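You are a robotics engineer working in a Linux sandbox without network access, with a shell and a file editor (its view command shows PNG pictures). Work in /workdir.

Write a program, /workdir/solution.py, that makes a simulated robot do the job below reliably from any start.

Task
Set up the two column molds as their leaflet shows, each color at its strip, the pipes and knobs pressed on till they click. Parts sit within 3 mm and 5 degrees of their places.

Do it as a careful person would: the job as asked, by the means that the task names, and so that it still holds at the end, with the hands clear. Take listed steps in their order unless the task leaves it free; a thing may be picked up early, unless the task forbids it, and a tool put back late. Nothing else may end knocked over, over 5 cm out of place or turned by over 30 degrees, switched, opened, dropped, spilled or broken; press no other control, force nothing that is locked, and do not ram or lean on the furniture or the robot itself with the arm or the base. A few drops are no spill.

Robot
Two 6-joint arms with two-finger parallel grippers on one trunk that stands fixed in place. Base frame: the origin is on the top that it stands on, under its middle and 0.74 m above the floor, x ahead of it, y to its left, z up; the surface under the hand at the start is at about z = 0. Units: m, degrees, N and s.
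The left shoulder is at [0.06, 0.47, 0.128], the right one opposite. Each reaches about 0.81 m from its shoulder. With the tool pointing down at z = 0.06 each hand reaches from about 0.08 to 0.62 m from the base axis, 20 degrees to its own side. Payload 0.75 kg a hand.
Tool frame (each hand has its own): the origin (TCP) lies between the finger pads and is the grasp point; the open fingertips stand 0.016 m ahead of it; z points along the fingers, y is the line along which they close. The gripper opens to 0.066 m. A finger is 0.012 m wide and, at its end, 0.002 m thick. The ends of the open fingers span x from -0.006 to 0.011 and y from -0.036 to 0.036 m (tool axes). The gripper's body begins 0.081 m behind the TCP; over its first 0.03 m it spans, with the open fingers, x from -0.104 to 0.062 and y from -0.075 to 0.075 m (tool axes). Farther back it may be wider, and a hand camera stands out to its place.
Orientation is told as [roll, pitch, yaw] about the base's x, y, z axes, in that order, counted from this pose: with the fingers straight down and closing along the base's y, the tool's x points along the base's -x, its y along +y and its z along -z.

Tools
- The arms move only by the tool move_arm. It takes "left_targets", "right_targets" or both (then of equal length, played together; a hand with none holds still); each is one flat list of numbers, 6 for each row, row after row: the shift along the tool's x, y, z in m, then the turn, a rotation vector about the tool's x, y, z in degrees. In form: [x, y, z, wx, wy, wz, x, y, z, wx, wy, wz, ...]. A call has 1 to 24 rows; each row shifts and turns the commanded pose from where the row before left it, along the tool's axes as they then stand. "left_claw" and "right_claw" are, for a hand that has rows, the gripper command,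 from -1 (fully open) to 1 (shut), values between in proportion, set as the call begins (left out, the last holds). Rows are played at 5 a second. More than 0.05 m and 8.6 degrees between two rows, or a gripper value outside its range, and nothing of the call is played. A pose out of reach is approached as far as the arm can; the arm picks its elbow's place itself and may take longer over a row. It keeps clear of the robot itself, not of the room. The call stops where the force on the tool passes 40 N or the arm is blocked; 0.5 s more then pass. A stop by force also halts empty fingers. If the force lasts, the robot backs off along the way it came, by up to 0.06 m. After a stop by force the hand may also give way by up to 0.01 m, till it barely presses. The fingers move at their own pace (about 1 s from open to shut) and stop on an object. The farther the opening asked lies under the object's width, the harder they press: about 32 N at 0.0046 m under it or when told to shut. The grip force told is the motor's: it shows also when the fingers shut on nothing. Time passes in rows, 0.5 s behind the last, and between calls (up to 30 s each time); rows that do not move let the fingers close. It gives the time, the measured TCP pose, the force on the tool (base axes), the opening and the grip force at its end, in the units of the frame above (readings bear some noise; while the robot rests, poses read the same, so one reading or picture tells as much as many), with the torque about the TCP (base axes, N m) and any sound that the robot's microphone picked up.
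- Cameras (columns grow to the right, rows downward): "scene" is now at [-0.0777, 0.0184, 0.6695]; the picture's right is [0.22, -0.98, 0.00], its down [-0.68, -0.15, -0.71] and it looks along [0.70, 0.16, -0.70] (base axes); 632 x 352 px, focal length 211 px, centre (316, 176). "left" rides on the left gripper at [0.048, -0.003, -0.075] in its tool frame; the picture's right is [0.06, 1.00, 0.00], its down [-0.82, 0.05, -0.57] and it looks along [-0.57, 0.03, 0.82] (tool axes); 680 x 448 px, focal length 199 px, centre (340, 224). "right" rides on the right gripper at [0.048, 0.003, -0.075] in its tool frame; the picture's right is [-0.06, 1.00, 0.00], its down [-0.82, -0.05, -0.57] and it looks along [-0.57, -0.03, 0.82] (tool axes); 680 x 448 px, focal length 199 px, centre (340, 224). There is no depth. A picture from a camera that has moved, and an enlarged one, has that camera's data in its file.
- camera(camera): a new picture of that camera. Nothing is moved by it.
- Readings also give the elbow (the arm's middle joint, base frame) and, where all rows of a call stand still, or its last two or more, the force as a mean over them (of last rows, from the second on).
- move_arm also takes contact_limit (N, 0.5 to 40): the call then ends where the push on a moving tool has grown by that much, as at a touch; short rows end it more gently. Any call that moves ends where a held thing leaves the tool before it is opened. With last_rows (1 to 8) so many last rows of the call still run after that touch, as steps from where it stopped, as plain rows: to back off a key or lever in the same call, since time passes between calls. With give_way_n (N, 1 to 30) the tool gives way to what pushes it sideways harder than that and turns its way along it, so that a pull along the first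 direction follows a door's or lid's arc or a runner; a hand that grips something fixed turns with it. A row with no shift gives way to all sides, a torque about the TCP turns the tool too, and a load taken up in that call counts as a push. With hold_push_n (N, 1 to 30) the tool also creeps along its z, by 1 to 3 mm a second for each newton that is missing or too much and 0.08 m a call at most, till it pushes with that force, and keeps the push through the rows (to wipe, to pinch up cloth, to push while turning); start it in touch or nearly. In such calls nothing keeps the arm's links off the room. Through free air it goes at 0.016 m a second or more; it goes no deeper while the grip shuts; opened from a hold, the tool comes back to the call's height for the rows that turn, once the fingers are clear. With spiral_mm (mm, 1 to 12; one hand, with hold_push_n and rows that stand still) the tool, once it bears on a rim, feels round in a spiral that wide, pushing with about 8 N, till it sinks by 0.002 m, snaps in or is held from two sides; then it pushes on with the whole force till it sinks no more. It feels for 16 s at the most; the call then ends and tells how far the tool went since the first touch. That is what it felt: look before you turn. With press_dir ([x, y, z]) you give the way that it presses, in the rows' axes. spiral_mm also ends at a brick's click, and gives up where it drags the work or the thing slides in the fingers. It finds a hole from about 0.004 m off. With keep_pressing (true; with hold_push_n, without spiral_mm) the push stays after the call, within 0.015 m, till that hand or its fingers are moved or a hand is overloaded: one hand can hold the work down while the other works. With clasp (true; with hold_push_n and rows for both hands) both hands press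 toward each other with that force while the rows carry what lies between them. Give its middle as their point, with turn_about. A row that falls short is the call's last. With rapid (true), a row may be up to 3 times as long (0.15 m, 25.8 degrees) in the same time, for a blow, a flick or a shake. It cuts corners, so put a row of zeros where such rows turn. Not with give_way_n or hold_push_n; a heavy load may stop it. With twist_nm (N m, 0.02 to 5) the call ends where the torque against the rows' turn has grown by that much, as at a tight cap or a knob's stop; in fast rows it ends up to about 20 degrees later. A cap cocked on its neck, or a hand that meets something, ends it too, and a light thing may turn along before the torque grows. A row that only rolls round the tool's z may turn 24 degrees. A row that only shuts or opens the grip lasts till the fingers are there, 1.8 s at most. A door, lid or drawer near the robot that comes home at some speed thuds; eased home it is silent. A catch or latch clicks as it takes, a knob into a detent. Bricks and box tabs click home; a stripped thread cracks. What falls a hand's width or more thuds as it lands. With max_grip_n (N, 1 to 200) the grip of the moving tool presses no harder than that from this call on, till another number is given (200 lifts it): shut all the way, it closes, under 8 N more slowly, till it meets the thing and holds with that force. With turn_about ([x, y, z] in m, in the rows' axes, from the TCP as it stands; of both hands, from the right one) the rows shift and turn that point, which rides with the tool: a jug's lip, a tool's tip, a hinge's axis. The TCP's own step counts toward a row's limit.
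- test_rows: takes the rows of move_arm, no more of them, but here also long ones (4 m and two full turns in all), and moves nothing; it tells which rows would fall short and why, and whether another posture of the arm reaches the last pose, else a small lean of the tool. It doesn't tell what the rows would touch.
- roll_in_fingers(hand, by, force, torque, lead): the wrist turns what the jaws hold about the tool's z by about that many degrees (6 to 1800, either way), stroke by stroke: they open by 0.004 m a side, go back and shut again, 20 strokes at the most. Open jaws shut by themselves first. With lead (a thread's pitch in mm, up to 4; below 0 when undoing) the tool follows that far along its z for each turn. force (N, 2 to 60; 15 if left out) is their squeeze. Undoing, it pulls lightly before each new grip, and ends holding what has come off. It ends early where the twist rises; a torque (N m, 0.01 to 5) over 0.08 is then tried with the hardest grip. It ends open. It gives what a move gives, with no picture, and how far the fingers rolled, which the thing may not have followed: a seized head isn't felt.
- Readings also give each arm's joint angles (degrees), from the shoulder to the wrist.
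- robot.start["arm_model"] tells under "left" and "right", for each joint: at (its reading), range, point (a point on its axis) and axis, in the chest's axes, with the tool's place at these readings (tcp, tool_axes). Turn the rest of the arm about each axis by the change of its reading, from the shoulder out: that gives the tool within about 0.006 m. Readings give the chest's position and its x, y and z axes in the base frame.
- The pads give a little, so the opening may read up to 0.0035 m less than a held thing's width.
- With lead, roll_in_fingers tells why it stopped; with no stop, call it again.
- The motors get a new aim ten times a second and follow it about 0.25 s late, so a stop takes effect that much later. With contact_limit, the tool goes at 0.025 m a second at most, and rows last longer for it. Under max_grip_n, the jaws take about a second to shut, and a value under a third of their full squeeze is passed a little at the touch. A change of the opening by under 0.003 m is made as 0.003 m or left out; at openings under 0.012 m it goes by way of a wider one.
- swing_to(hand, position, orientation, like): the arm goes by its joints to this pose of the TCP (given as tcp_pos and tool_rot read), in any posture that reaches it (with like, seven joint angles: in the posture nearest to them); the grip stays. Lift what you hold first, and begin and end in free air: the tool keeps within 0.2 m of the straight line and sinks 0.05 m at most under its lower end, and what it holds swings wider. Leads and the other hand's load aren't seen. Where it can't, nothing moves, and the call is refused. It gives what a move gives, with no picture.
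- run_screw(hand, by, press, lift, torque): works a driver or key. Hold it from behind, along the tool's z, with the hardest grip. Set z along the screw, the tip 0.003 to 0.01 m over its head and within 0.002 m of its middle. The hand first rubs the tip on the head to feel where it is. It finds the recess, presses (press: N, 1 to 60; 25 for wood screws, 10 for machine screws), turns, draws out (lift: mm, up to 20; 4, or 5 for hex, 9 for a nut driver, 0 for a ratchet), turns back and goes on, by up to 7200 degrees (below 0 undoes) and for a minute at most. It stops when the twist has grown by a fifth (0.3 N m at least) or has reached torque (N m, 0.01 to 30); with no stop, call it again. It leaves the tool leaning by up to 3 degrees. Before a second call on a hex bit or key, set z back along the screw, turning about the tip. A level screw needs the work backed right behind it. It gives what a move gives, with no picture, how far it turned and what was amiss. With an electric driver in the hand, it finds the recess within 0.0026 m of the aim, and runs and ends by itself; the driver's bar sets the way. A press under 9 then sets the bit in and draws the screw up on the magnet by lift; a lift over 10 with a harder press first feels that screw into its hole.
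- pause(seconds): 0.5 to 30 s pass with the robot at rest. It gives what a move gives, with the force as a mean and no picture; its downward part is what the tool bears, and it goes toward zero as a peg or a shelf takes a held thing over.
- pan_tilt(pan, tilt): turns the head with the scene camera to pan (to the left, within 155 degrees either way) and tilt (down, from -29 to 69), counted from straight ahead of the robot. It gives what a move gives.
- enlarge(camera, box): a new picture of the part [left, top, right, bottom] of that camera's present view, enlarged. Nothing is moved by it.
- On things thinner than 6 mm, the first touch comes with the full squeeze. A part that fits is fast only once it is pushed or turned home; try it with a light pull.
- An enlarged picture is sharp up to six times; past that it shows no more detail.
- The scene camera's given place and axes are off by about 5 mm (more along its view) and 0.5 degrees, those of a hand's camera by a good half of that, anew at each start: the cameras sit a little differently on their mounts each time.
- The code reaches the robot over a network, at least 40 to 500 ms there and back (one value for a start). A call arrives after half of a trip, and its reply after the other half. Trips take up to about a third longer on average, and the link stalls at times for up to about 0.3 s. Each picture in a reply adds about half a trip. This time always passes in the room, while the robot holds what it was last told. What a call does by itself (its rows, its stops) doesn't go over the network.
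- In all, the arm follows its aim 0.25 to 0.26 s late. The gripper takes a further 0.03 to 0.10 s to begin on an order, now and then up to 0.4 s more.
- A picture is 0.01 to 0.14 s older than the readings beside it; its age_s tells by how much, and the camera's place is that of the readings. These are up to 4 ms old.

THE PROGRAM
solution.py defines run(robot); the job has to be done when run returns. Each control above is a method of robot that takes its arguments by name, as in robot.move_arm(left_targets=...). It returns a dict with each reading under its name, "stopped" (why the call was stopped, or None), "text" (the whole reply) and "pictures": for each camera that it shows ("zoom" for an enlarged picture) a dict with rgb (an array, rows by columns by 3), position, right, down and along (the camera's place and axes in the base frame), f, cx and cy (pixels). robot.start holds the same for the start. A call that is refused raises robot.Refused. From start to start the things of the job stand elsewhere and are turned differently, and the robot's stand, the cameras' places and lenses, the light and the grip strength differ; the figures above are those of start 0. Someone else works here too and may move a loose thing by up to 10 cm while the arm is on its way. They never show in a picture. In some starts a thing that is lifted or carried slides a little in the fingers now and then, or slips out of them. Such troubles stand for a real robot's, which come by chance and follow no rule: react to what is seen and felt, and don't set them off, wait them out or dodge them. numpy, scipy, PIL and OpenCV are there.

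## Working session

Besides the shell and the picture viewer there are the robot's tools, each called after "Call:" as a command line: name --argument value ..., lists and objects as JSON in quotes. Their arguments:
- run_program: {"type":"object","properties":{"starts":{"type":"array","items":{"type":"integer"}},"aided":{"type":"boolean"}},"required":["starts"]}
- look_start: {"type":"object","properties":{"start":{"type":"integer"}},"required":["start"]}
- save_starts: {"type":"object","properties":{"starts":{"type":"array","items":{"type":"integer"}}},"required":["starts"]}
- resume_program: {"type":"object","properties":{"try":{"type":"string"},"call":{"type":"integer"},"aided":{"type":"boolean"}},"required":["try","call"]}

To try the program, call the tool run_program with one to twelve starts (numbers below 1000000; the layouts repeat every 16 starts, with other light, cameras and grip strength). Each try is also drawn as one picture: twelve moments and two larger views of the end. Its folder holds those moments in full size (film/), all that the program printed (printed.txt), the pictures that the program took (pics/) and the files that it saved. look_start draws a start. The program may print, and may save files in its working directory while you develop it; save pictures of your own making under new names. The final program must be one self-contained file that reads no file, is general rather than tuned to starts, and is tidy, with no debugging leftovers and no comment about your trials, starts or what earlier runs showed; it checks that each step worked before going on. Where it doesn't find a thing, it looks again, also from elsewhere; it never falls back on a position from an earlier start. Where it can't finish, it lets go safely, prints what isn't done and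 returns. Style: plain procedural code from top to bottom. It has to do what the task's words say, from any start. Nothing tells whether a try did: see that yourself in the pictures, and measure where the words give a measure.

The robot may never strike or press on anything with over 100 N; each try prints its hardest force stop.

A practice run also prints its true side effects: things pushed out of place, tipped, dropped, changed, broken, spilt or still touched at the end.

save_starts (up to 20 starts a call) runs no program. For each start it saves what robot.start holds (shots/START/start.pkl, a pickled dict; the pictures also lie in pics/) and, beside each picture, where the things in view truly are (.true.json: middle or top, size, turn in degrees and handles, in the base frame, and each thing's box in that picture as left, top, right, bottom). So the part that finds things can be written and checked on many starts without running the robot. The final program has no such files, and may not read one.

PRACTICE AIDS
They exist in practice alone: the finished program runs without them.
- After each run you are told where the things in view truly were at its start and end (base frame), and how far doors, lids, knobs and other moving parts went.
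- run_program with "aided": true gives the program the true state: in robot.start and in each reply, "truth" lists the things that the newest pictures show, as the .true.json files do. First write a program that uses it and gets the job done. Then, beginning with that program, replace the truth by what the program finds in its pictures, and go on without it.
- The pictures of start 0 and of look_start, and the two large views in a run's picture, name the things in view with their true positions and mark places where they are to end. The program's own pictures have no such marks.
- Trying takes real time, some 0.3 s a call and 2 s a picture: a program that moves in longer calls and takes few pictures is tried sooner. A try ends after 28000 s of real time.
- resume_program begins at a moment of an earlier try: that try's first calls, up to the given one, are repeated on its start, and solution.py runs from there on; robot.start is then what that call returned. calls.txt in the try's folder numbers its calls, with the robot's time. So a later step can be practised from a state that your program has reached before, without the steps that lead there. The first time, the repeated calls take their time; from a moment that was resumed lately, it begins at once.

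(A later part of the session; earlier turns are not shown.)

```bash
cd /workdir && cat src/p5*.py 
```

```text
# ---------------------------------------------------------------- keeping clear


def distance_to(points, bodies):
    """Distance from each point to the nearest of the bodies, taken as solid; below zero inside."""
    nearest = np.ones(points.shape[:-1])
    for body in bodies:
        local = (points - body.T[:3, 3]) @ body.T[:3, :3]
        if body.kind in ("stand", "bar"):
            size = surface(body.kind).max(0)
            pieces = [np.abs(local - UP * size[2] / 2) - size * [1, 1, 0.5]]
        else:
            cylinders = {"cup": [(CUP_RADIUS, CUP_HEIGHT)], "pipe": [(PIPE_RADIUS, PIPE_LENGTH)], "knob": [(KNOB_RADIUS, KNOB_HEIGHT)],
                         "screen": [(DISC_RADIUS, DISC_HEIGHT), (ROD_RADIUS + 0.002, ROD_LENGTH)]}[body.kind]
            radial = np.hypot(local[..., 0], local[..., 1])
            pieces = [np.stack([radial - radius, np.abs(local[..., 2] - height / 2) - height / 2], -1) for radius, height in cylinders]
        for beyond in pieces:
            nearest = np.minimum(nearest, length(np.maximum(beyond, 0)) + np.minimum(beyond.max(-1), 0))
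    return nearest


def box_points(low, high):
    """Points on the edges and faces of a box."""
    axes = [np.linspace(a, b, int((b - a) / 0.018) + 2) for a, b in zip(low, high)]
    points = np.array(list(product(*axes)))
    return points[((points == low) | (points == high)).any(1)]


@lru_cache(maxsize=16)
def hand_points(opening):
    """Points of the fingers, and of the rest of the hand, in tool axes."""
    finger = np.vstack([FINGER[:4] + share * (FINGER[4:] - FINGER[:4]) for share in (0, 0.15, 0.3, 0.5, 0.75, 1)])
    bulk = [box_points(*box) for box in (FINGER_RAIL, *HAND_BOXES)] + on_both_fingers(box_corners(*FINGER_CARRIAGE), opening)
    return np.vstack(on_both_fingers(finger, opening)), np.vstack(bulk)


def distance_to_room(points):
    """Distance from each point to the leaflets, the wall, the head's pole and what else lies on the table."""
    x, y, z = np.moveaxis(points, -1, 0)
    cells = [np.clip(((axis - grid[0]) / GRID_STEP + 0.5).astype(int), 0, len(grid) - 1) for axis, grid in ((x, GRID_X), (y, GRID_Y))]
    return np.min([np.hypot(world.clutter[cells[0], cells[1]], np.maximum(z - CLUTTER_HEIGHT, 0)),
                   np.maximum(before_backdrop(points), z - LEAFLET_HEIGHT), world.wall - 0.01 - y, np.hypot(x, y) - 0.05], 0)


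def distance_to_link(points, start, end):
    start, way = start[:, None], (end - start)[:, None]
    share = np.clip(((points - start) * way).sum(-1) / (way * way).sum(-1), 0, 1)
    return length(points - start - share[..., None] * way)


def clearance(arm, q, opening, bodies, target=None, load=None):
    """The least room that the arm has at each of the joint angles q; load is a held part's points in tool axes.

    At a target the fingers are guided by sight: they may touch it, and their room counts threefold.
    """
    T, joints, _ = chain(arm, q + arm.offsets)
    T, (shoulder, _, elbow, wrist, _, _) = arm.correction @ T, carry(arm.correction, joints)
    fingers, bulk = (carry(T, points) for points in hand_points(round(opening, 3)))
    shares = np.linspace(0, 1, 7)[:, None]
    links = np.concatenate([elbow[:, None] + shares * (wrist - elbow)[:, None],
                            wrist[:, None] + 0.06 * shares[::3] * T[:, None, :3, 2]], 1)
    hand = bulk if load is None else np.concatenate([bulk, carry(T, load)], 1)

    def room(points, obstacles):
        return np.min([distance_to(points, obstacles), distance_to_room(points), points[..., 2]], (0, 2))

    rooms = [room(fingers, bodies) * (3 if target else 1), room(hand, bodies + [target] * bool(target)) - 0.002,
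             room(links, bodies) - 0.045]
    rooms.append(distance_to_link(hand, elbow, wrist + 0.2 * (elbow - wrist)).min(1) - 0.03)
    rooms.append(distance_to_link(hand, shoulder - 0.1 * UP, elbow).min(1) - 0.07)
    parked = world.arms["left" if arm.side == "right" else "right"].shoulder[1]
    rooms.append(np.abs(hand[..., 1] - parked).min(1) - 0.1)
    return np.min(rooms, 0)


def known_bodies(without=None):
    """The stand and all parts whose place is known and that are not in a hand."""
    held = [arm.held for arm in world.arms.values()]
    return [body for body in [world.stand, *world.parts]
            if body.T is not None and body is not without and not any(body is part for part in held)]


def load_of(arm):
    return None if arm.held is None else carry(arm.in_hand, surface(arm.held.kind))


def route(arm, goal):
    """Joint angles to pass through on a clear way to goal, found by growing a tree from each end."""
    bodies, load, ends = known_bodies(), load_of(arm), np.array([arm.q, goal])
    at_ends = clearance(arm, ends, arm.opening, bodies, load=load)
    scale = np.array([0.5, 0.5, 0.4, 0.25, 0.25, 0.12])

    def clear(start, end):
        q = np.linspace(start, end, int(length((end - start) * scale) / 0.015) + 2)
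        needed = np.minimum(0.03, (at_ends - 0.003 + 0.15 * length((q[:, None] - ends) * scale)).min(1))
        return all(np.all(clearance(arm, q[i::4], arm.opening, bodies, load=load) > needed[i::4]) for i in range(min(4, len(q))))

    trees = [[[arm.q]], [[goal]]]
    path = [arm.q, goal] if clear(arm.q, goal) else None
    for attempt in range(600):
        if path:
            break
        mine, other = trees[attempt % 2], trees[1 - attempt % 2]
        if attempt < 80:
            raised = ends[0] + world.random.random() * (ends[1] - ends[0]) - np.array([0, 12, 8, 0, 0, 0]) * DEG
            q = np.clip(raised + world.random.normal(size=6) * 10 * DEG, JOINT_LOW, JOINT_HIGH)
        else:
            q = world.random.uniform(JOINT_LOW, JOINT_HIGH)
        branch = min(mine, key=lambda nodes: length((nodes[-1] - q) * scale))
        q = branch[-1] + (q - branch[-1]) * min(1.0, 0.15 / length((q - branch[-1]) * scale))
        if clear(branch[-1], q):
            mine.append(branch + [q])
            facing = min(other, key=lambda nodes: length((nodes[-1] - q) * scale))
            if clear(q, facing[-1]):
                path = (mine[-1] + facing[::-1])[::1 - 2 * (attempt % 2)]
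    if not path:
        raise Trouble("no clear way for the arm")
    short, at = [], 0
    while at < len(path) - 1:
        at = next(i for i in range(len(path) - 1, at, -1) if i == at + 1 or clear(path[at], path[i]))
        short.append(path[at])
    return short


def travel(arm, goal):
    """Takes the arm through free air to the joint angles goal."""
    if np.isnan(goal).any():
        raise Trouble("a pose is out of reach")
    arm.correction = arm.mounting
    stops = [arm.q] + route(arm, goal)
    slowing = goal + (stops[-2] - goal) * min(0.5, 2 * DEG / (np.abs(stops[-2] - goal).max() + 1e-9))
    pace = 0.04 if arm.held is None else 0.03
    under_way = len(stops) == 2 or drive(arm, [q + arm.sag for q in stops[1:-1]], pace, touching=True)
    arrived = under_way and drive(arm, [aim_for(arm, q) for q in (slowing, (slowing + 3 * goal) / 4, goal)], pace)
    if not arrived or np.abs(arm.q - goal).max() > 4 * DEG:
        raise Trouble("the arm was stopped on its way")


# ---------------------------------------------------------------- choosing grasps


def turns_of(kind):
    """The turns about its axis after which a part fits its place just the same."""
    return (np.array([90, 270]) if kind == "bar" else np.arange(0, 360, 15)) * DEG


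def grasps_for(kind, askew):
    """Tool poses in a part's frame: turned about its axis (first index) and tilted from it (second).

    The bar may also be taken askew, with the hand leaning away from what stands beside it.
    """
    hold, tilts = HOLDS[kind], np.arange(-142.5, 143, 7.5)
    grasps = []
    for roll in (0, -8, 8, -15, 15) if askew and kind == "bar" else (0,):
        R = spin(2, turns_of(kind)[:, None]) @ spin(1, tilts * DEG) @ spin(0, roll * DEG) @ TOOL_DOWN
        grasps.append(pose((hold.height + 0.00015 * abs(roll)) * UP - R @ [PINCH_X, 0, hold.depth], R))
    return np.concatenate(grasps), tilts


def way_out(tool):
    """The direction nearest to upward in which open fingers leave what lies between them."""
    return unit(UP - tool[..., :3, 1] * tool[..., 2:3, 1])


def pose_costs(arm, tools, opening, target, lift):
    """How awkward it is to come down by lift to each tool pose; infinite where it can't be done."""
    stages = np.array([joints_for(arm, shifted(tools, share * lift * way_out(tools))) for share in (0, 0.4, 1)])
    usable = ~np.isnan(stages).any((0, -1)) & (tools[..., 2, 2] < -0.4) & (np.abs(tools[..., 2, 1]) < 0.45)
    costs = np.full(usable.shape, np.inf)
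    if usable.any():
        q = stages[:, usable]
        bodies = known_bodies(world.part)
        room = np.min([clearance(arm, stage, opening, bodies, target) for stage in q], 0)
        margin = np.minimum(q - JOINT_LOW, JOINT_HIGH - q).min(0)
        awkward = 4 * ramp(room, 0.02, 0.005) ** 2 + 2 * (ramp(margin, 10 * DEG, 0) ** 2).sum(-1)
        awkward += 0.4 * q[0, :, 3] ** 2 + 0.1 * q[0, :, 5] ** 2 + 6 * tools[usable][:, 2, 1] ** 2
        costs[usable] = np.where((room > 0.006) & (margin.min(-1) > 0), awkward, np.inf)
    return costs


def plan_move(kind, start, goal, lift, askew=False):
    """The best arm and grasp that take a part from start and set it down at goal, or None."""
    hold, (grasps, tilts) = HOLDS[kind], grasps_for(kind, askew)
    opening, best = hold.width + 2 * hold.spare, None
    for arm in world.arms.values():
        taking = pose_costs(arm, start @ grasps, opening, new_body(kind, start), HOVER)
        if np.isfinite(taking).any():
            setting = pose_costs(arm, goal @ grasps, opening, new_body(kind, goal), lift).min(0)
            costs = taking + setting + ((np.abs(tilts) - hold.tilt) / 25) ** 2 + 0.5 * (not arm.sightings)
            index = np.unravel_index(costs.argmin(), costs.shape)
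            if np.isfinite(costs[index]) and (best is None or costs[index] < best.cost):
                best = Record(arm=arm, grasp=grasps[index], cost=costs[index], opening=opening, goal=goal)
    return best


def free_places():
    """Places on the table with much room around them, the nearest to the stand first."""
    places = TABLE[::8, ::8].reshape(-1, 3)
    places = places[(places[:, 0] > 0.14) & (np.abs(places[:, 1] - 0.1) < 0.35)] + 0.01 * UP
    room = np.minimum(distance_to(places, known_bodies(world.part)), distance_to_room(places))
    order = np.argsort(0.25 * length(places - world.stand.T[:3, 3]) - np.minimum(room, 0.09))
    return [places[i] * [1, 1, 0] for i in order if room[i] > 0.04]


def plan_relay(part, goal, lift):
    """The best move of a part to another place or side on the table from which it can be taken to goal, or None."""
    best, bodies = None, known_bodies(part)
    for place in free_places()[:36:3]:
        for rest in rest_poses(part.kind):
            for turn in [0] if looks_same_turned(part.kind, rest) else (0, 90):
                halfway = pose(place, spin(2, turn * DEG)) @ rest
                points = carry(halfway, surface(part.kind))
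                if min(distance_to(points, bodies).min(), distance_to_room(points).min()) < 0.015:
                    continue
                first = plan_move(part.kind, part.T, halfway, HOVER, askew=True)
                second = first and plan_move(part.kind, halfway, goal, lift)
                if second and (best is None or first.cost + second.cost < best.cost):
                    best = first
                    best.cost += second.cost
        if best is not None and best.cost < 6:
            break
    return best
```

```bash
cd /workdir && cat src/p6*.py 
```

```text
# ---------------------------------------------------------------- looking with the head


def take_view(camera, T, points=None, spare=0.01):
    """A picture from a camera at the pose T, enlarged to the points and spare room around them."""
    if points is None:
        return new_view(world.robot.camera(camera=camera)["pictures"][camera], T)
    whole = world.cameras[camera]
    whole.T = T
    pixels, distance = np.clip(project(whole, points), 0, whole.size), length(points - T[:3, 3]).min()
    low, high = pixels.min(0), pixels.max(0)
    share = max(((high - low + 2 * spare * whole.f / distance) / whole.size).max(), 0.00035 * whole.f / distance, 1 / 6)
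    size = whole.size * min(share, 1)
    corner = np.clip((low + high - size) / 2, 0, whole.size - size)
    box = [int(round(x)) for x in (*corner, *(corner + size))]
    return new_view(world.robot.enlarge(camera=camera, box=box)["pictures"]["zoom"], T)


def points_of(*bodies):
    return np.vstack([carry(body.T, surface(body.kind)) for body in bodies])


def turn_head(pan, tilt):
    world.robot.pan_tilt(pan=pan, tilt=tilt)
    world.head_as_read = camera_pose(world.robot.camera(camera="scene")["pictures"]["scene"])


def head_view(points=None, spare=0.01):
    return take_view("scene", world.head_as_read @ world.head_error, points, spare)


def search(body, overview):
    """Finds a body on the table: tries the places that have its colour, close up. Tells whether it was found."""
    known = known_bodies(body)
    untried, best = [body.T] * (body.T is not None) + guesses(overview, body.kind, body.colour, known)[:9], Record(evidence=0, merit=0, T=None)
    while untried and best.merit < 0.55:
        place = middle_of(new_body(body.kind, untried[0]))
        near = [length(middle_of(new_body(body.kind, T)) - place) < 0.02 for T in untried]
        rivals, untried = list(compress(untried, near)), list(compress(untried, np.logical_not(near)))
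        view = head_view(points_of(*(new_body(body.kind, T) for T in rivals)), 0.02)
        for body.T in rivals:
            swing = 180 * DEG if body.kind == "screen" else 12 * DEG
            merit = fit_on_table(view, body, known, 0.012, swing, 0.004 if body is world.stand else 0.001)
            usual = abs(body.T[2, 2] - rest_poses(body.kind)[0][2, 2]) < 0.1
            evidence = (merit - 0.4) * body.shown / view.f * (1 if usual or getattr(body, "fell", False) else 0.4)
            note("search", body.kind, body.colour, middle_of(body), lean(body.T) / DEG, merit, body.support, evidence * 1000)  #D
            if evidence > best.evidence and distance_to(points_of(body), known).min() > -0.004:
                best = Record(evidence=evidence, merit=merit, T=body.T)
                keep("search", view, [body], known)  #D
    body.T = best.T
    if body.T is not None:
        body.colouring = colour_score(overview, body.kind, body.colour, body.T)
    return body.T is not None


def find_stand(overview):
    """Finds the stand, takes it as the measure of the head camera's error, and reads the colours of its strips."""
    stand = world.stand
    if not search(stand, overview):
        return False
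    view = head_view(points_of(stand), 0.02)
    level = pose(stand.T[:3, 3] * [1, 1, 0], spin(2, np.arctan2(stand.T[1, 0], stand.T[0, 0])))
    freedom = loose(view, 0.5 * DEG, 0.005)
    view.T, stand.T = level @ inverse(stand.T) @ view.T, level
    fit([view], [stand], [freedom, loose(stand, [1e-5, 1e-5, 0.1], [0.02, 0.02, 1e-5])])
    world.head_error = inverse(world.head_as_read) @ view.T
    strips = carry(stand.T, colour_marks("stand", None)[1][1]).reshape(2, -1, 3)
    side = np.argmax(sample(view, colour_maps(view)["pink"] - colour_maps(view)["blue"], strips).mean(1)) * 2 - 1
    world.seats = {"pink": side * SEAT_OFFSET, "blue": -side * SEAT_OFFSET}
    note("stand", stand.T[:3, 3], stand.support, twist_between(pose(), world.head_error), world.seats)  #D
    return True


def follow_stand(overview):
    """Checks that the stand is where it was, and if not, finds it and shifts what is built on it."""
    stand, before = world.stand, world.stand.T
    built = [part for part in world.parts if part.placed]
    view = head_view(points_of(stand), 0.02)
    fit([view], [stand], [loose(stand, [1e-5, 1e-5, 0.02], [0.003, 0.003, 1e-5])], known_bodies(stand))
    note("follow", twist_between(before, stand.T), stand.support)  #D
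    if stand.support < 0.5:
        relative = [(part, inverse(before) @ part.T) for part in built]
        for part in built:
            part.T = None
        found = search(stand, overview)
        stand.T = stand.T if found else before
        for part, T in relative:
            part.T = stand.T @ T
        return found
    if length(stand.T[:3, 3] - before[:3, 3]) < 0.0015 and length(twist_between(before, stand.T)[:3]) < DEG:
        stand.T = before
    for part in built:
        part.T = stand.T @ inverse(before) @ part.T
    return True


def survey(needed):
    """With the arms aside, brings the places of the stand and the loose parts up to date.

    Looks again with the head turned otherwise until the stand and one of the needed parts are found.
    """
    for arm in world.arms.values():
        park(arm)
    area = box_corners([0.03, -0.3, 0], [0.66, 0.58, 0])
    for attempt, direction in enumerate(HEAD_DIRECTIONS):
        if direction != world.head_direction:
            world.head_direction = direction
            turn_head(*direction)
        whole, overview = head_view(), head_view(area)
        if world.stand.T is None:
            map_surroundings(whole, [])
            if not find_stand(overview):
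                continue
            whole.T = overview.T = world.head_as_read @ world.head_error
        elif not follow_stand(overview):
            continue
        lying = [part for part in world.parts if not part.placed and not any(arm.held is part for arm in world.arms.values())]
        for part in lying:
            if part.T is not None and colour_score(overview, part.kind, part.colour, part.T) < part.colouring - 0.15:
                note("lost", part.kind, part.colour, colour_score(overview, part.kind, part.colour, part.T), part.colouring)  #D
                search(part, overview)
        for part in lying:
            if part.T is None:
                search(part, overview)
        map_surroundings(whole, known_bodies())
        keep("overview", overview, known_bodies())  #D
        if not needed or any(part.T is not None for part in needed):
            return
    raise Trouble("the stand can't be seen" if world.stand.T is None or not needed else "it can't be found")


def park(arm):
    if np.abs(arm.q - PARKED).max() > 5 * DEG:
        travel(arm, PARKED)


# ---------------------------------------------------------------- looking with a hand


def hand_view(arm, points=None, spare=0.01):
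    view = take_view(arm.side, tool_pose(arm) @ arm.lens, points, spare)
    view.riders = [(new_body("fingers", None, opening=arm.opening), inverse(arm.lens))]
    if arm.held is not None:
        view.riders.append((arm.held, inverse(arm.lens) @ arm.in_hand))
    return view


def measure_lens(arm, picture):
    """Finds the hand camera's true place from the outline of the fingers in its picture."""
    fingers = new_body("fingers", pose(UP), opening=arm.opening)
    view = new_view(picture, fingers.T @ arm.lens)
    light = np.exp(view.tones[..., :1] - np.percentile(view.tones[..., 0], 80))
    view.tones = (np.clip(light, 0.33, 0.6) * [4, 0, 0]).astype(np.float32)
    freedom = loose(view, 0.1 * DEG, 0.004)
    view.T = shifted(view.T, -view.T[:3, :2] @ best_shift(view, [fingers], 20)[0] * 0.1 / view.f)
    fit([view], [fingers], [freedom])
    note("lens", arm.side, twist_between(freedom.start, view.T) * 1000, fingers.support)  #D
    if fingers.support > 0.6:
        arm.lens, arm.lens_doubt = inverse(fingers.T) @ view.T, 0.0007
    arm.lens_guess = arm.lens


def calibrate(arm):
    """Fits the joints' offsets, the arm's mounting and its camera's place to all sightings of the stand."""
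    q, seen, weights = (np.array(column) for column in zip(*arm.sightings[:8], *arm.sightings[8:][-25:]))
    spread = np.r_[np.full(6, 2.5 * DEG), np.full(3, 0.3 * DEG), 0.01, 0.01, 0.004, np.full(3, 0.3 * DEG), np.full(3, arm.lens_doubt)]

    def model(x):
        x = x * spread
        return x[:6], nudged(pose(arm.shoulder), x[6:12]) @ pose(-arm.shoulder), nudged(arm.lens_guess, x[12:])

    def misses(x):
        offsets, mounting, lens = model(x)
        T = mounting @ chain(arm, q + offsets)[0] @ lens
        turns = Rotation.from_matrix(seen[:, :3, :3] @ np.swapaxes(T[:, :3, :3], 1, 2)).as_rotvec()
        scaled = (weights @ np.c_[turns, seen[:, :3, 3] - T[:, :3, 3]][..., None]).ravel()
        return np.r_[scaled / (1 + (scaled / 3) ** 2) ** 0.25, x]

    result = least_squares(misses, np.zeros(18), method="lm")
    arm.offsets, arm.mounting, arm.lens = model(result.x)
    arm.correction = arm.mounting
    note("calibrated", arm.side, len(q), result.x[:9] * spread[:9] / DEG, result.x[9:12] * spread[9:12] * 1000, result.x[12:15] * spread[12:15] / DEG, result.x[15:] * spread[15:] * 1000, np.sqrt(np.mean(result.fun**2)))  #D


def sight_stand(arm, view, turn=0.4 * DEG, shift=0.002, parts=()):
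    """Finds a hand camera's true pose from the stand, and on the way refits the given (part, turn, shift).

    Tells whether the stand was made out.
    """
    stand, start = world.stand, view.T
    bodies = [stand] + [part for part, _, _ in parts]
    others = [body for body in known_bodies() if not any(body is own for own in bodies)]
    free = [loose(view, turn, shift)] + [loose(*entry) for entry in parts]
    reach = 3 * turn + 2 * shift / length(stand.T[:3, 3] - start[:3, 3])
    turn_view_onto(view, bodies, min(int(reach * view.f) + 1, 60), others)
    information = fit([view], bodies, free, others, sigmas=(6, 4, 2.5, 1.5, 1, 1) if turn > DEG else (3, 2, 1.5, 1, 1))
    note("sight", twist_between(start, view.T)[:3] / DEG, twist_between(start, view.T)[3:] * 1000, [(b.kind, b.shown, b.support) for b in bodies])  #D
    keep("sight", view, bodies, others)  #D
    if stand.support < 0.5 or stand.shown < 30:
        for entry in free:
            entry.thing.T = entry.start
        return False
    information[:6, :6] -= 0.99 * free[0].weight
    doubt = np.linalg.inv(information)[:6, :6] + np.diag(np.r_[np.full(3, 0.15 * DEG), np.full(3, 0.0007)] ** 2)
    view.sighting = (arm.q, view.T, np.linalg.cholesky(np.linalg.inv(doubt)).T)
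    arm.correction = view.T @ inverse(tool_pose(arm) @ arm.lens) @ arm.correction
    return True


def lookouts(arm, points, near, far, room):
    """Many joint angles from which the hand's camera sees the points past the fingers, from near to far away."""
    q = world.random.uniform(JOINT_LOW + 5 * DEG, JOINT_HIGH - 5 * DEG, (150000, 6))
    T = arm.mounting @ chain(arm, q + arm.offsets)[0] @ arm.lens
    seen = (points - T[:, None, :3, 3]) @ T[:, :3, :3]
    across, down = np.moveaxis(seen[..., :2] / np.maximum(seen[..., 2:], 1e-3), 2, 0)
    sight = points.mean(0) - T[:, :3, 3]
    good = np.all((np.abs(across) < 1.1) & (down > -0.95) & (down < -0.15), 1) & (unit(sight)[:, 2] < -0.65)
    q = q[good & (length(sight) > near) & (length(sight) < far) & (np.abs(q[:, 3]) < 70 * DEG)][:400]
    return q[clearance(arm, q, arm.opening, known_bodies(), load=load_of(arm)) > room] if len(q) else q


def learn_arm(arm):
    """Calibrates an arm by looking at the stand from several sides."""
    corners = carry(world.stand.T, box_corners([-0.04, -0.09, STAND_HEIGHT], [0.04, 0.09, STAND_HEIGHT])[::2])
    choices = lookouts(arm, corners, 0.17, 0.33, 0.05)
    visited = []
    while len(arm.sightings) < 6:
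        if len(visited) == 12 or not len(choices):
            arm.sightings = []
            raise Trouble("the hand's camera can't make out the stand")
        if visited:
            q = choices[length((choices[:, None] - visited) * [3, 1.5, 1.5, 1, 1, 0.6]).min(1).argmax()]
        else:
            q = choices[length((choices - np.median(choices, 0)) * [1, 1, 1, 2, 1, 1]).argmin()]
        visited.append(q)
        travel(arm, q)
        if len(visited) == 1:
            measure_friction(arm)
            note("play", arm.play / DEG, arm.sag / DEG)  #D
        rough = len(arm.sightings) >= 3 or sight_stand(arm, hand_view(arm), 4 * DEG, 0.01)
        view = hand_view(arm, corners, 0.02)
        if rough and sight_stand(arm, view, 0.95 * DEG, 0.005):
            arm.sightings.append(view.sighting)
            calibrate(arm)
```

```bash
cd /workdir && cat src/p7*.py src/p8*.py; cat dev/build.sh dev/tail.py dev/ed.py dev/show.py dev/crop.py; ls dev runs
```

```text
# ---------------------------------------------------------------- fine motion


def glide(arm, goal, pace=0.012, touching=False):
    """Moves the tool along a straight line to the pose goal."""
    start = tool_pose(arm)
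    way = twist_between(start, goal)
    count = int(length(way[3:]) / pace) + 1
    q = joints_for(arm, np.array([nudged(start, way * (i + 1) / count) for i in range(count)]))
    if np.isnan(q).any():
        raise Trouble("a pose is out of reach")
    if not drive(arm, [aim_for(arm, now, last) for now, last in zip(q, [arm.q, *q])], pace + 0.004, touching):
        raise Trouble("the hand met something")


def steer(arm, offset, goal, gap, tolerance, turn_tolerance=3 * DEG):
    """Brings the frame that rides at offset on the tool to gap above goal.

    It is lined up so that lowering the shoulder alone, which disturbs the other joints least, lands it on goal.
    Returns the sideways miss of that landing.
    """
    weights = 1 / np.array([1.2 * DEG, 1.2 * DEG, turn_tolerance / 2, 0.0002, 0.0002, 0.0002])
    reluctance = np.diag(1 / (np.array([3, 100, 0.6, 0.8, 1, 2]) * DEG))
    for attempt in range(12):
        T = tool_pose(arm) @ offset
        J, error = jacobian(arm, arm.q, T[:3, 3]), twist_between(T, goal)
        left = error - J[:, 1] * error[5] / J[5, 1]
        miss, height = length(left[3:5]), -error[5]
        note("  steer", left[:3] / DEG, left[3:5] * 1000, height * 1000)  #D
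        level = length(left[:2]) < 1.3 * DEG * (1 + attempt / 5) and abs(left[2]) < turn_tolerance
        if (miss < tolerance * (1 + attempt / 5) and level and abs(height - gap) < 0.0025) or attempt == 11:
            return miss
        step = np.linalg.lstsq(np.vstack([J * weights[:, None], reluctance]), np.r_[error * weights, np.zeros(6)], rcond=None)[0]
        step[1] += gap / J[5, 1]
        step[1] *= abs(step[1] * J[5, 1]) > 0.002
        step *= np.abs(step) > 0.04 * DEG
        drive(arm, [np.where(step, aim_for(arm, arm.q + 0.85 * step), arm.aim)], pace=0.006)


def lower_shoulder(arm, offset, height):
    """Lowers the frame at offset towards this height by the shoulder alone. Returns where it got to."""
    T = tool_pose(arm) @ offset
    q = arm.q + np.eye(6)[1] * (height - T[2, 3]) / jacobian(arm, arm.q, T[:3, 3])[5, 1]
    drive(arm, [np.where(np.arange(6) == 1, aim_for(arm, q), arm.aim)], pace=0.003, touching=True)
    return (tool_pose(arm) @ offset)[2, 3]


def press(arm, offset, goal, force):
    """Pushes the frame at offset straight down with about this force, in line with goal. Returns its height."""
    T = tool_pose(arm) @ offset
    q = joints_for(arm, shifted(goal, UP * (T[2, 3] - goal[2, 3])) @ inverse(offset))
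    q = arm.q if np.isnan(q).any() else q
    torque = -force * jacobian(arm, arm.q, T[:3, 3])[5]
    drive(arm, [q + arm.sag + torque / STIFFNESS + arm.play * np.clip(torque, -1, 1)], pace=0.004, touching=True)
    note("  press", force, twist_between(goal, tool_pose(arm) @ offset)[:3] / DEG, twist_between(goal, tool_pose(arm) @ offset)[3:] * 1000, arm.force, world.clicked)  #D
    return (tool_pose(arm) @ offset)[2, 3]


def back_off(arm, distance=HOVER):
    """Draws the open fingers away from what is between them, as far as the arm reaches."""
    tool = tool_pose(arm)
    for share in (1, 0.7, 0.4):
        goal = shifted(tool, share * distance * way_out(tool))
        if not np.isnan(joints_for(arm, goal)).any():
            return glide(arm, goal, 0.008)


# ---------------------------------------------------------------- picking up


def aligned(T, like):
    """The pose T of a round part, turned about its axis so as to be most like the other."""
    x = T[:3, :3].T @ like[:3, :2]
    return T @ pose(R=spin(2, np.arctan2(x[1, 0] - x[0, 1], x[0, 0] + x[1, 1])))


def look_at_loose(arm, part, reach):
    """Refits a part on the table in the hand's picture."""
    before, others = part.T, known_bodies(part)
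    view = hand_view(arm, points_of(part), reach + 0.01)
    merit = fit_on_table(view, part, others, reach, 3 * DEG, give=0.002)
    note("look", part.kind, twist_between(before, part.T)[:3] / DEG, twist_between(before, part.T)[3:] * 1000, merit, part.support, part.shown)  #D
    keep("look", view, [part], others)  #D
    if merit < 0.35:
        part.T = None
        raise Trouble("it was no longer where it had been seen")


def look_in_hand(arm, view=None):
    """Measures how the held part sits between the fingers, where it may have slid or swung."""
    part, tool, before = arm.held, tool_pose(arm), arm.in_hand
    part.T = tool @ before
    view = view or hand_view(arm, points_of(part), 0.015)
    pinch = pose([PINCH_X, 0, HOLDS[part.kind].depth])
    swings, x, z = (grid.ravel() for grid in np.meshgrid(np.arange(-12, 12.1, 1.5) * DEG, *[np.linspace(-0.009, 0.009, 19)] * 2))
    poses = tool @ pinch @ pose(np.c_[x, 0 * x, z], spin(1, swings)) @ inverse(pinch) @ before
    fits = []
    for bonus, part.T in ((0.05, part.T), (0, poses[edge_scores(view, part, poses).argmax()])):
        fit([view], [part], [loose(part, np.array([1, 3, 2]) * DEG, 0.002, tool[:3, :3])], sigmas=(2.5, 1.5, 1, 1))
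        fits.append((part.support + bonus, part.T))
    part.support, part.T = max(fits, key=lambda entry: entry[0])
    arm.in_hand = inverse(tool) @ part.T
    note("in hand", part.kind, twist_between(before, arm.in_hand)[:3] / DEG, twist_between(before, arm.in_hand)[3:] * 1000, [f[0] for f in fits], part.shown, arm.opening)  #D
    keep("hand", view, [part])  #D


def holds_part(arm):
    return abs(arm.opening - HOLDS[arm.held.kind].width) < 0.0045


def pick_up(part, plan):
    """Takes a part by the planned grasp, guided by the hand's camera, and lifts it."""
    arm, hold = plan.arm, HOLDS[part.kind]

    def grasp(gap):
        return shifted(part.T @ plan.grasp, gap * way_out(part.T @ plan.grasp))

    set_grip(arm, plan.opening)
    travel(arm, joints_for(arm, grasp(HOVER)))
    look_at_loose(arm, part, 0.012)
    glide(arm, grasp(0.028))
    look_at_loose(arm, part, 0.005)
    steer(arm, pose(), grasp(0.022), 0.002, 0.0015, 1.5 * DEG)
    glide(arm, grasp(0.005), 0.006)
    look_at_loose(arm, part, 0.004)
    steer(arm, pose(), grasp(0), 0, 0.0012, 1.5 * DEG)
    arm.in_hand = inverse(tool_pose(arm)) @ part.T
    set_grip(arm, 0, hold.force)
    arm.held = part
    note("gripped", arm.opening, twist_between(inverse(plan.grasp), arm.in_hand)[:3] / DEG, twist_between(inverse(plan.grasp), arm.in_hand)[3:] * 1000)  #D
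    arm.in_hand[1, 3] -= carry(arm.in_hand, hold.height * UP)[1]
    if not holds_part(arm):
        raise Trouble("the fingers missed it")
    back_off(arm)
    look_in_hand(arm)


# ---------------------------------------------------------------- setting down


def stage(arm, goal, lift, slant=0.0):
    """Carries the held part to lift above goal, turned as suits the arm. Returns that turn, in the part's frame.

    A slant about the pinch lets one edge dip into a hole first, which then guides the rest like a funnel.
    """
    part, hold = arm.held, HOLDS[arm.held.kind]
    pinch = pose(R=spin(2, np.arctan2(-arm.in_hand[1, 0], arm.in_hand[1, 1])))
    slants = [pinch @ pose([-0.011 * angle, 0, 0], spin(1, angle)) @ inverse(pinch) for angle in {slant, -slant}]
    turns = np.concatenate([pose(R=spin(2, turns_of(part.kind) - turns_of(part.kind)[0])) @ T for T in slants])
    tools = goal @ turns @ inverse(arm.in_hand)
    costs = pose_costs(arm, tools, hold.width + 2 * hold.spare, new_body(part.kind, goal), lift)
    if not np.isfinite(costs.min()):
        raise Trouble("it can't be set down as it is held")
    travel(arm, joints_for(arm, shifted(tools[costs.argmin()], lift * UP)))
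    return turns[costs.argmin()]


def release(arm):
    """Takes the strain off, opens the fingers and draws the hand back."""
    part, hold = arm.held, HOLDS[arm.held.kind]
    drive(arm, [arm.q + arm.sag], pace=0.004, touching=True)
    part.T = tool_pose(arm) @ arm.in_hand
    set_grip(arm, hold.width + 2 * hold.spare, hold.force)
    arm.held = None
    back_off(arm)


def set_down(arm, goal):
    """Sets the held part on the table."""
    part = arm.held
    goal = goal @ stage(arm, goal, HOVER)
    look_in_hand(arm)
    glide(arm, shifted(goal, 0.006 * UP) @ inverse(arm.in_hand))
    steer(arm, arm.in_hand, goal, 0.005, 0.004)
    lower_shoulder(arm, arm.in_hand, goal[2, 3] - 0.004)
    release(arm)
    part.T, part.colouring = goal, 2


def part_for(kind, colour):
    """The part of this kind that is placed at the strip of this colour."""
    return next(part for part in world.parts if part.placed and part.kind == kind and part.seat == colour)


def nominal_pose(kind, colour):
    return world.stand.T @ pose([0, world.seats.get(colour, 0), SEATS[kind].height])


def entry_pose(kind, colour):
    """The pose in which a part is about to enter its place, from where the parts below it truly are."""
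    T = nominal_pose(kind, colour)
    if kind == "cup":
        return shifted(T, RECESS_DEPTH * UP)
    if kind == "bar":
        tips = [carry(part_for("screen", seat).T, ROD_LENGTH * UP) for seat in sorted(world.seats, key=world.seats.get)]
        along = tips[1] - tips[0]
        return pose(np.mean(tips, 0) - BAR_LUG * UP, spin(2, np.arctan2(-along[0], along[1])))
    below = part_for(SEATS[kind].onto, colour)
    return pose(carry(below.T, surface(below.kind)[:, 2].max() * UP), T[:3, :3])


def locate_rod(screen, view):
    """Finds where a screen's rod stands in its pipe."""
    x, y = (grid.ravel() for grid in np.meshgrid(*[np.linspace(-0.003, 0.003, 25)] * 2))
    nominal = nominal_pose("screen", screen.seat)
    poses, others = shifted(nominal, np.c_[x, y, 0 * x]), known_bodies(screen)
    screen.views = screen.views[-3:] + [view]
    scores = sum(edge_scores(view, screen, poses, others) for view in screen.views)
    screen.T = poses[(scores - 0.5 * np.hypot(x, y) / 0.001).argmax()]
    fit(screen.views, [screen], [loose(screen, 1e-5, [0.0005, 0.0005, 1e-5])], others, sigmas=(1.5, 1, 1))
    note("rod", screen.seat, (screen.T[:3, 3] - nominal[:3, 3]) * 1000, screen.shown, screen.support)  #D
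    keep("rod", view, [screen], others)  #D


def look_at_work(arm, kind, colour):
    """With a part over its place: measures the camera's pose, the parts below and the held part in one picture."""
    below = [part for part in world.parts if part.placed and part.kind == SEATS[kind].onto and colour in (part.seat, None)]
    arm.held.T = tool_pose(arm) @ arm.in_hand
    view = hand_view(arm, points_of(world.stand, arm.held, *below))
    rims = [part for part in world.parts if part.placed and part.kind in ("cup", "pipe")]
    for part in rims:
        part.T = nominal_pose(part.kind, part.seat)
    if not sight_stand(arm, view, parts=[(part, 0.1 * DEG, [0.0005, 0.0005, 0.0001]) for part in rims]):
        raise Trouble("the stand was not where it had been seen")
    look_in_hand(arm, view)
    view.riders[1] = (new_body(kind, None), inverse(arm.lens) @ arm.in_hand)
    for part in below:
        if part.kind == "screen":
            locate_rod(part, view)


def install(arm, kind, colour):
    """Puts the held part into its place and lets go."""
    part, seat = arm.held, SEATS[kind]
    entry, final = entry_pose(kind, colour), nominal_pose(kind, colour)
    turn = stage(arm, final, entry[2, 3] - final[2, 3] + seat.staging, seat.slant)
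    look_at_work(arm, kind, colour)
    glide(arm, shifted(entry_pose(kind, colour) @ turn, 0.009 * UP) @ inverse(arm.in_hand), 0.006)
    world.turn = turn; checkpoint("in", kind + str(colour))  #D
    yaw_tolerance = (0.4 if kind == "bar" else 5) * DEG
    for attempt in range(8):
        look_at_work(arm, kind, colour)
        entry = entry_pose(kind, colour) @ turn
        steer(arm, arm.in_hand, entry, 0.006, 0.0006, yaw_tolerance)
        depth = entry[2, 3] - lower_shoulder(arm, arm.in_hand, entry[2, 3] - 0.005)
        note("entry", kind, attempt, depth * 1000, twist_between(entry, tool_pose(arm) @ arm.in_hand)[3:5] * 1000, arm.force)  #D
        if depth > 0.0025:
            break
        lower_shoulder(arm, arm.in_hand, entry[2, 3] + 0.012)
    else:
        raise Trouble("it doesn't go in")
    final = shifted(entry, UP * (final[2, 3] - entry[2, 3]))
    world.clicked = False
    if entry[2, 3] - final[2, 3] > 0.015:
        glide(arm, shifted(final, 0.004 * UP) @ inverse(arm.in_hand), 0.004, touching=True)
    if kind == "screen":
        steer(arm, arm.in_hand, final, 0.004, 0.0006)
    note("lowered", (lower_shoulder(arm, arm.in_hand, final[2, 3] - 0.001) - final[2, 3]) * 1000, arm.force)  #D
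    for force in seat.forces:
        press(arm, arm.in_hand, final, force)
        if world.clicked:
            break
    release(arm)
    part.placed, part.seat, part.views = True, colour, []
    part.T = nominal_pose(kind, colour)
    view = hand_view(arm, points_of(world.stand, part))
    sight_stand(arm, view, parts=[(part, 0.5 * DEG, 0.002)] * (kind != "screen"))
    if kind == "screen":
        locate_rod(part, view)
    note("placed", kind, colour, twist_between(nominal_pose(kind, colour), part.T)[3:] * 1000, lean(part.T) / DEG, part.support)  #D


# ---------------------------------------------------------------- the job


def do_step(kind, colour):
    """Brings one part to its place."""
    choices = [part for part in world.parts if part.kind == kind and not part.placed
               and (part.colour == colour or part.colour not in world.seats)]
    for attempt in range(3):
        survey(choices)
        goal = nominal_pose(kind, colour)
        lift = entry_pose(kind, colour)[2, 3] - goal[2, 3] + SEATS[kind].staging
        world.part = part = min((part for part in choices if part.T is not None), key=lambda part: length(part.T[:3, 3] - goal[:3, 3]))
        plan = plan_move(kind, part.T, goal, lift) or plan_relay(part, goal, lift)
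        if plan is None:
            raise Trouble("it can't be reached")
        note("plan", kind, colour, plan.arm.side, np.arctan2(plan.grasp[2, 0], -plan.grasp[2, 2]) / DEG, plan.cost, plan.goal is goal)  #D
        if not plan.arm.sightings:
            learn_arm(plan.arm)
        try:
            pick_up(part, plan)
        except Trouble as trouble:
            note("TROUBLE", trouble)  #D
            if plan.arm.held:
                raise
            back_off(plan.arm)
            continue
        if plan.goal is goal:
            return install(plan.arm, kind, colour)
        set_down(plan.arm, plan.goal)
    raise Trouble("no success")


def begin(robot):
    """Sets up what is known, lifts both hands aside and takes a first look."""
    vars(world).clear()
    vars(world).update(robot=robot, clicked=False, random=np.random.default_rng(0), part=None, seats={},
                       head_error=pose(), head_direction=None, stand=new_body("stand", None))
    world.cameras = {name: new_view(picture, None) for name, picture in robot.start["pictures"].items()}
    world.arms = {side: new_arm(side, robot.start) for side in ("right", "left")}
    world.parts = [new_body(kind, None, colour) for kind, colour in PARTS]
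    for arm in world.arms.values():
        measure_lens(arm, robot.start["pictures"][arm.side])
        drive(arm, [arm.aim - np.eye(6)[1] * 12 * DEG, PARKED])
    survey([])


def run(robot):
    begin(robot)
    for kind, colour in STEPS:
        checkpoint(kind, colour)  #D
        do_step(kind, colour)
    survey([])
#!/bin/bash
# build.sh [nsteps] [checkpoint]   |  build.sh final
cd /workdir
if [ "$1" = final ]; then cat src/p*.py | grep -v '#D$' > solution.py
else (cat src/p*.py dev/tail.py $3; echo "NSTEPS=${1:-99}"; echo "RESUME='${2:+/workdir/$2}'") > solution.py; fi
python3 -m py_compile solution.py && wc -l solution.py


# ======== development only
import pickle as _pk, os as _os, time as _time, traceback as _tb, copy as _copy
_D = Record(n=0, calls=0, t0=_time.time(), clock=0, log=open('log.txt', 'a') if __name__ != 'sol' else None)
def _fmt(a):
    if isinstance(a, (float, np.floating)): return '%.2f' % a if abs(a) >= 0.7 or a == 0 else '%.3f' % a
    if isinstance(a, np.ndarray): return '[' + ' '.join(('%.1f' if np.abs(a).max() > 0.9 else '%.2f' if np.abs(a).max() > 0.6 else '%.3f') % x for x in a.ravel()) + ']'
    if isinstance(a, (list, tuple)): return '(' + ' '.join(map(_fmt, a)) + ')'
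    return str(a)
def note(*a):
    _D.log.write('%d ' % _D.calls + ' '.join(map(_fmt, a)) + '\n'); _D.log.flush()
def heard(reply):
    _D.clock = reply.get('clock')
    if reply['stopped']: note('STOPPED', reply['stopped'])
    for l in reply['text'].split('\n'):
        if any(w in l.lower() for w in ('click', 'thud', 'sound', 'heard', 'crack')): note('HEARD', l[:200])
def keep(tag, v, bodies, others=()):
    _os.makedirs('v', exist_ok=True)
    B = lambda b: {k: x for k, x in vars(b).items() if k != 'views'}
    d = dict(tag=tag, jpg=cv2.imencode('.png', v.rgb)[1], T=v.T, f=v.f, centre=v.centre, riders=[(B(b), T) for b, T in v.riders], bodies=[B(b) for b in bodies],
             others=[B(b) for b in others], parts=[B(b) for b in world.parts], stand=B(world.stand), truth=getattr(_D, 'truth', None),
             arms={k: dict(q=a.q, lens=a.lens, in_hand=getattr(a, 'in_hand', None), tool=tool_pose(a)) for k, a in world.arms.items()})
    _pk.dump(d, open('v/%04d_%s.pkl' % (_D.calls, tag), 'wb'))
class _Robot:
    def __init__(s, r): s.r = r; s.start = r.start; s.Refused = r.Refused
    def __getattr__(s, k):
        f = getattr(s.r, k)
        def g(*a, **kw):
            _D.calls += 1; r = f(*a, **kw)
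            if r.get('truth'): _D.truth = r['truth']
            return r
        return g
def checkpoint(*a):
    note('==== STEP', a, 'clock', _D.clock, 'real', int(_time.time() - _D.t0))
    d = {k: v for k, v in vars(world).items() if k != 'robot'}
    d['cameras'] = {k: Record(f=v.f, centre=v.centre, size=v.size) for k, v in d['cameras'].items()}
    _pk.dump((d, _D.calls, a), open('cp_%s_%s.pkl' % a, 'wb'))
_run = run
def run(robot):
    global begin, STEPS
    robot = _Robot(robot)
    if RESUME:
        d, _D.calls, a = _pk.load(open(RESUME, 'rb'))
        if 'experiment' in globals():
            vars(world).update(d, robot=robot)
            try: experiment(robot)
            except Exception as e: note('EXC', _tb.format_exc()[-900:]); print('EXC', repr(e))
            return
        STEPS = STEPS[STEPS.index(a):]
        def begin(robot): vars(world).update(d, robot=robot)
    STEPS = STEPS[:NSTEPS]
    try: _run(robot)
    except Exception as e:
        note('EXC', _tb.format_exc()[-900:]); print('EXC', repr(e))
    note('END clock', _D.clock, 'real', int(_time.time() - _D.t0))
import glob
def sub(a,b,n=1):
    fs=[f for f in glob.glob('/workdir/src/p*.py') if a in open(f).read()]
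    assert len(fs)==1,(fs,a)
    s=open(fs[0]).read(); assert n!=1 or s.count(a)==1,('many',a); open(fs[0],'w').write(s.replace(a,b))
def func(name,new):
    """replace top-level function"""
    import re
    for f in glob.glob('/workdir/src/p*.py'):
        s=open(f).read();m=re.search(r'^def %s\(.*?(?=^\n\n(?:def |@|# -)|\Z)'%name,s,re.S|re.M)
        if m:
            new=new.strip('\n')+'\n' if new.strip() else ''
            a,b=m.span()
            if not new: a-=2
            open(f,'w').write(s[:a]+new+s[b:]);return
    raise Exception(name)
# show.py run cols scale call [call ...]  -> tmp/m.png ; suffix r = raw
from tools import *
def lv(s,f):
    d=pickle.load(open(f,'rb'));R=s.Record
    v=s.new_view(dict(rgb=cv2.imdecode(d['jpg'],1),f=d['f'],cx=d['centre'][0],cy=d['centre'][1]),d['T'])
    bodies=[R(**b) for b in d['bodies']];s.world.parts=[R(**b) for b in d['parts']];s.world.stand=R(**d['stand'])
    v.riders=[(R(**b),T) for b,T in d['riders']]
    if d['tag']=='hand': v.riders=v.riders[:1]
    return v,bodies,[R(**b) for b in d['others']],d
if __name__=='__main__':
    s=load();run=glob.glob(f'/workdir/runs/{sys.argv[1]}*')[0];ims=[]
    for c in sys.argv[4:]:
        fs=sorted(glob.glob(f"{run}/v/{int(c.rstrip('rc')):04d}_*.pkl"));im=None
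        for f in fs:
            v,b,o,d=lv(s,f)
            if im is not None: v.rgb=im[:,:,::-1]
            im=draw(s,v,[] if c.endswith('r') else b,o)
        if im is not None: cv2.putText(im,c,(4,16),0,0.6,(0,255,255),1);ims.append(im)
    mont(ims,int(sys.argv[2]),'/workdir/tmp/m.png',float(sys.argv[3]))
# crop.py run kind size cols call[o]...   close-ups of a body; suffix o = overlay
from show import *
s=load();ims=[];run=glob.glob(f'/workdir/runs/{sys.argv[1]}*')[0];kind=sys.argv[2];S=int(sys.argv[3])
for c in sys.argv[5:]:
    for f in sorted(glob.glob(f"{run}/v/{int(c.rstrip('o')):04d}_*")):
        v,b,o,d=lv(s,f);x=[x for x in b if x.kind==kind]
        if not x: continue
        uv=s.project(v,s.points_of(x[0]));m=(uv.min(0)+uv.max(0))/2;r=(uv.max(0)-uv.min(0)).max()/2+10;k=S/2/r
        im=cv2.warpAffine(np.ascontiguousarray(v.rgb[:,:,::-1]),np.array([[k,0,S/2-0.5-k*(m[0]-.5)],[0,k,S/2-0.5-k*(m[1]-.5)]]),(S,S),flags=cv2.INTER_CUBIC)
        if c.endswith('o'):
            for u in s.visible_edges(v,x[0],[*b,*o])[1]: cv2.circle(im,tuple(map(int,((u-m)*k+S/2-.5)*16)),20,(0,255,0),-1,cv2.LINE_AA,4)
        cv2.putText(im,c,(4,16),0,0.6,(0,255,255),1);ims.append(im);break
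mont(ims,int(sys.argv[4]),'/workdir/tmp/m.png',1)
dev:
base0.py
build.sh
crop.py
ed.py
exp1.py
exp2.py
fit0.py
kin0.py
lib0.py
mont.py
plot.py
shape0.py
show.py
t1.py
t2.py
t3.py
t4.py
t5.py
t6.py
t7.py
t8.py
tail.py
tools.py
x1.py
x2.py

runs:
002_start0
003_start0
004_start0
004_start5
005_start8
006_start8
007_start1
007_start13
007_start14
007_start3
007_start4
007_start9
008_start2
008_start7
008_start9
009_start9
010_start5
011_start5
012_start5
013_start5
014_start5
015_start5
016_start5
017_start5
```

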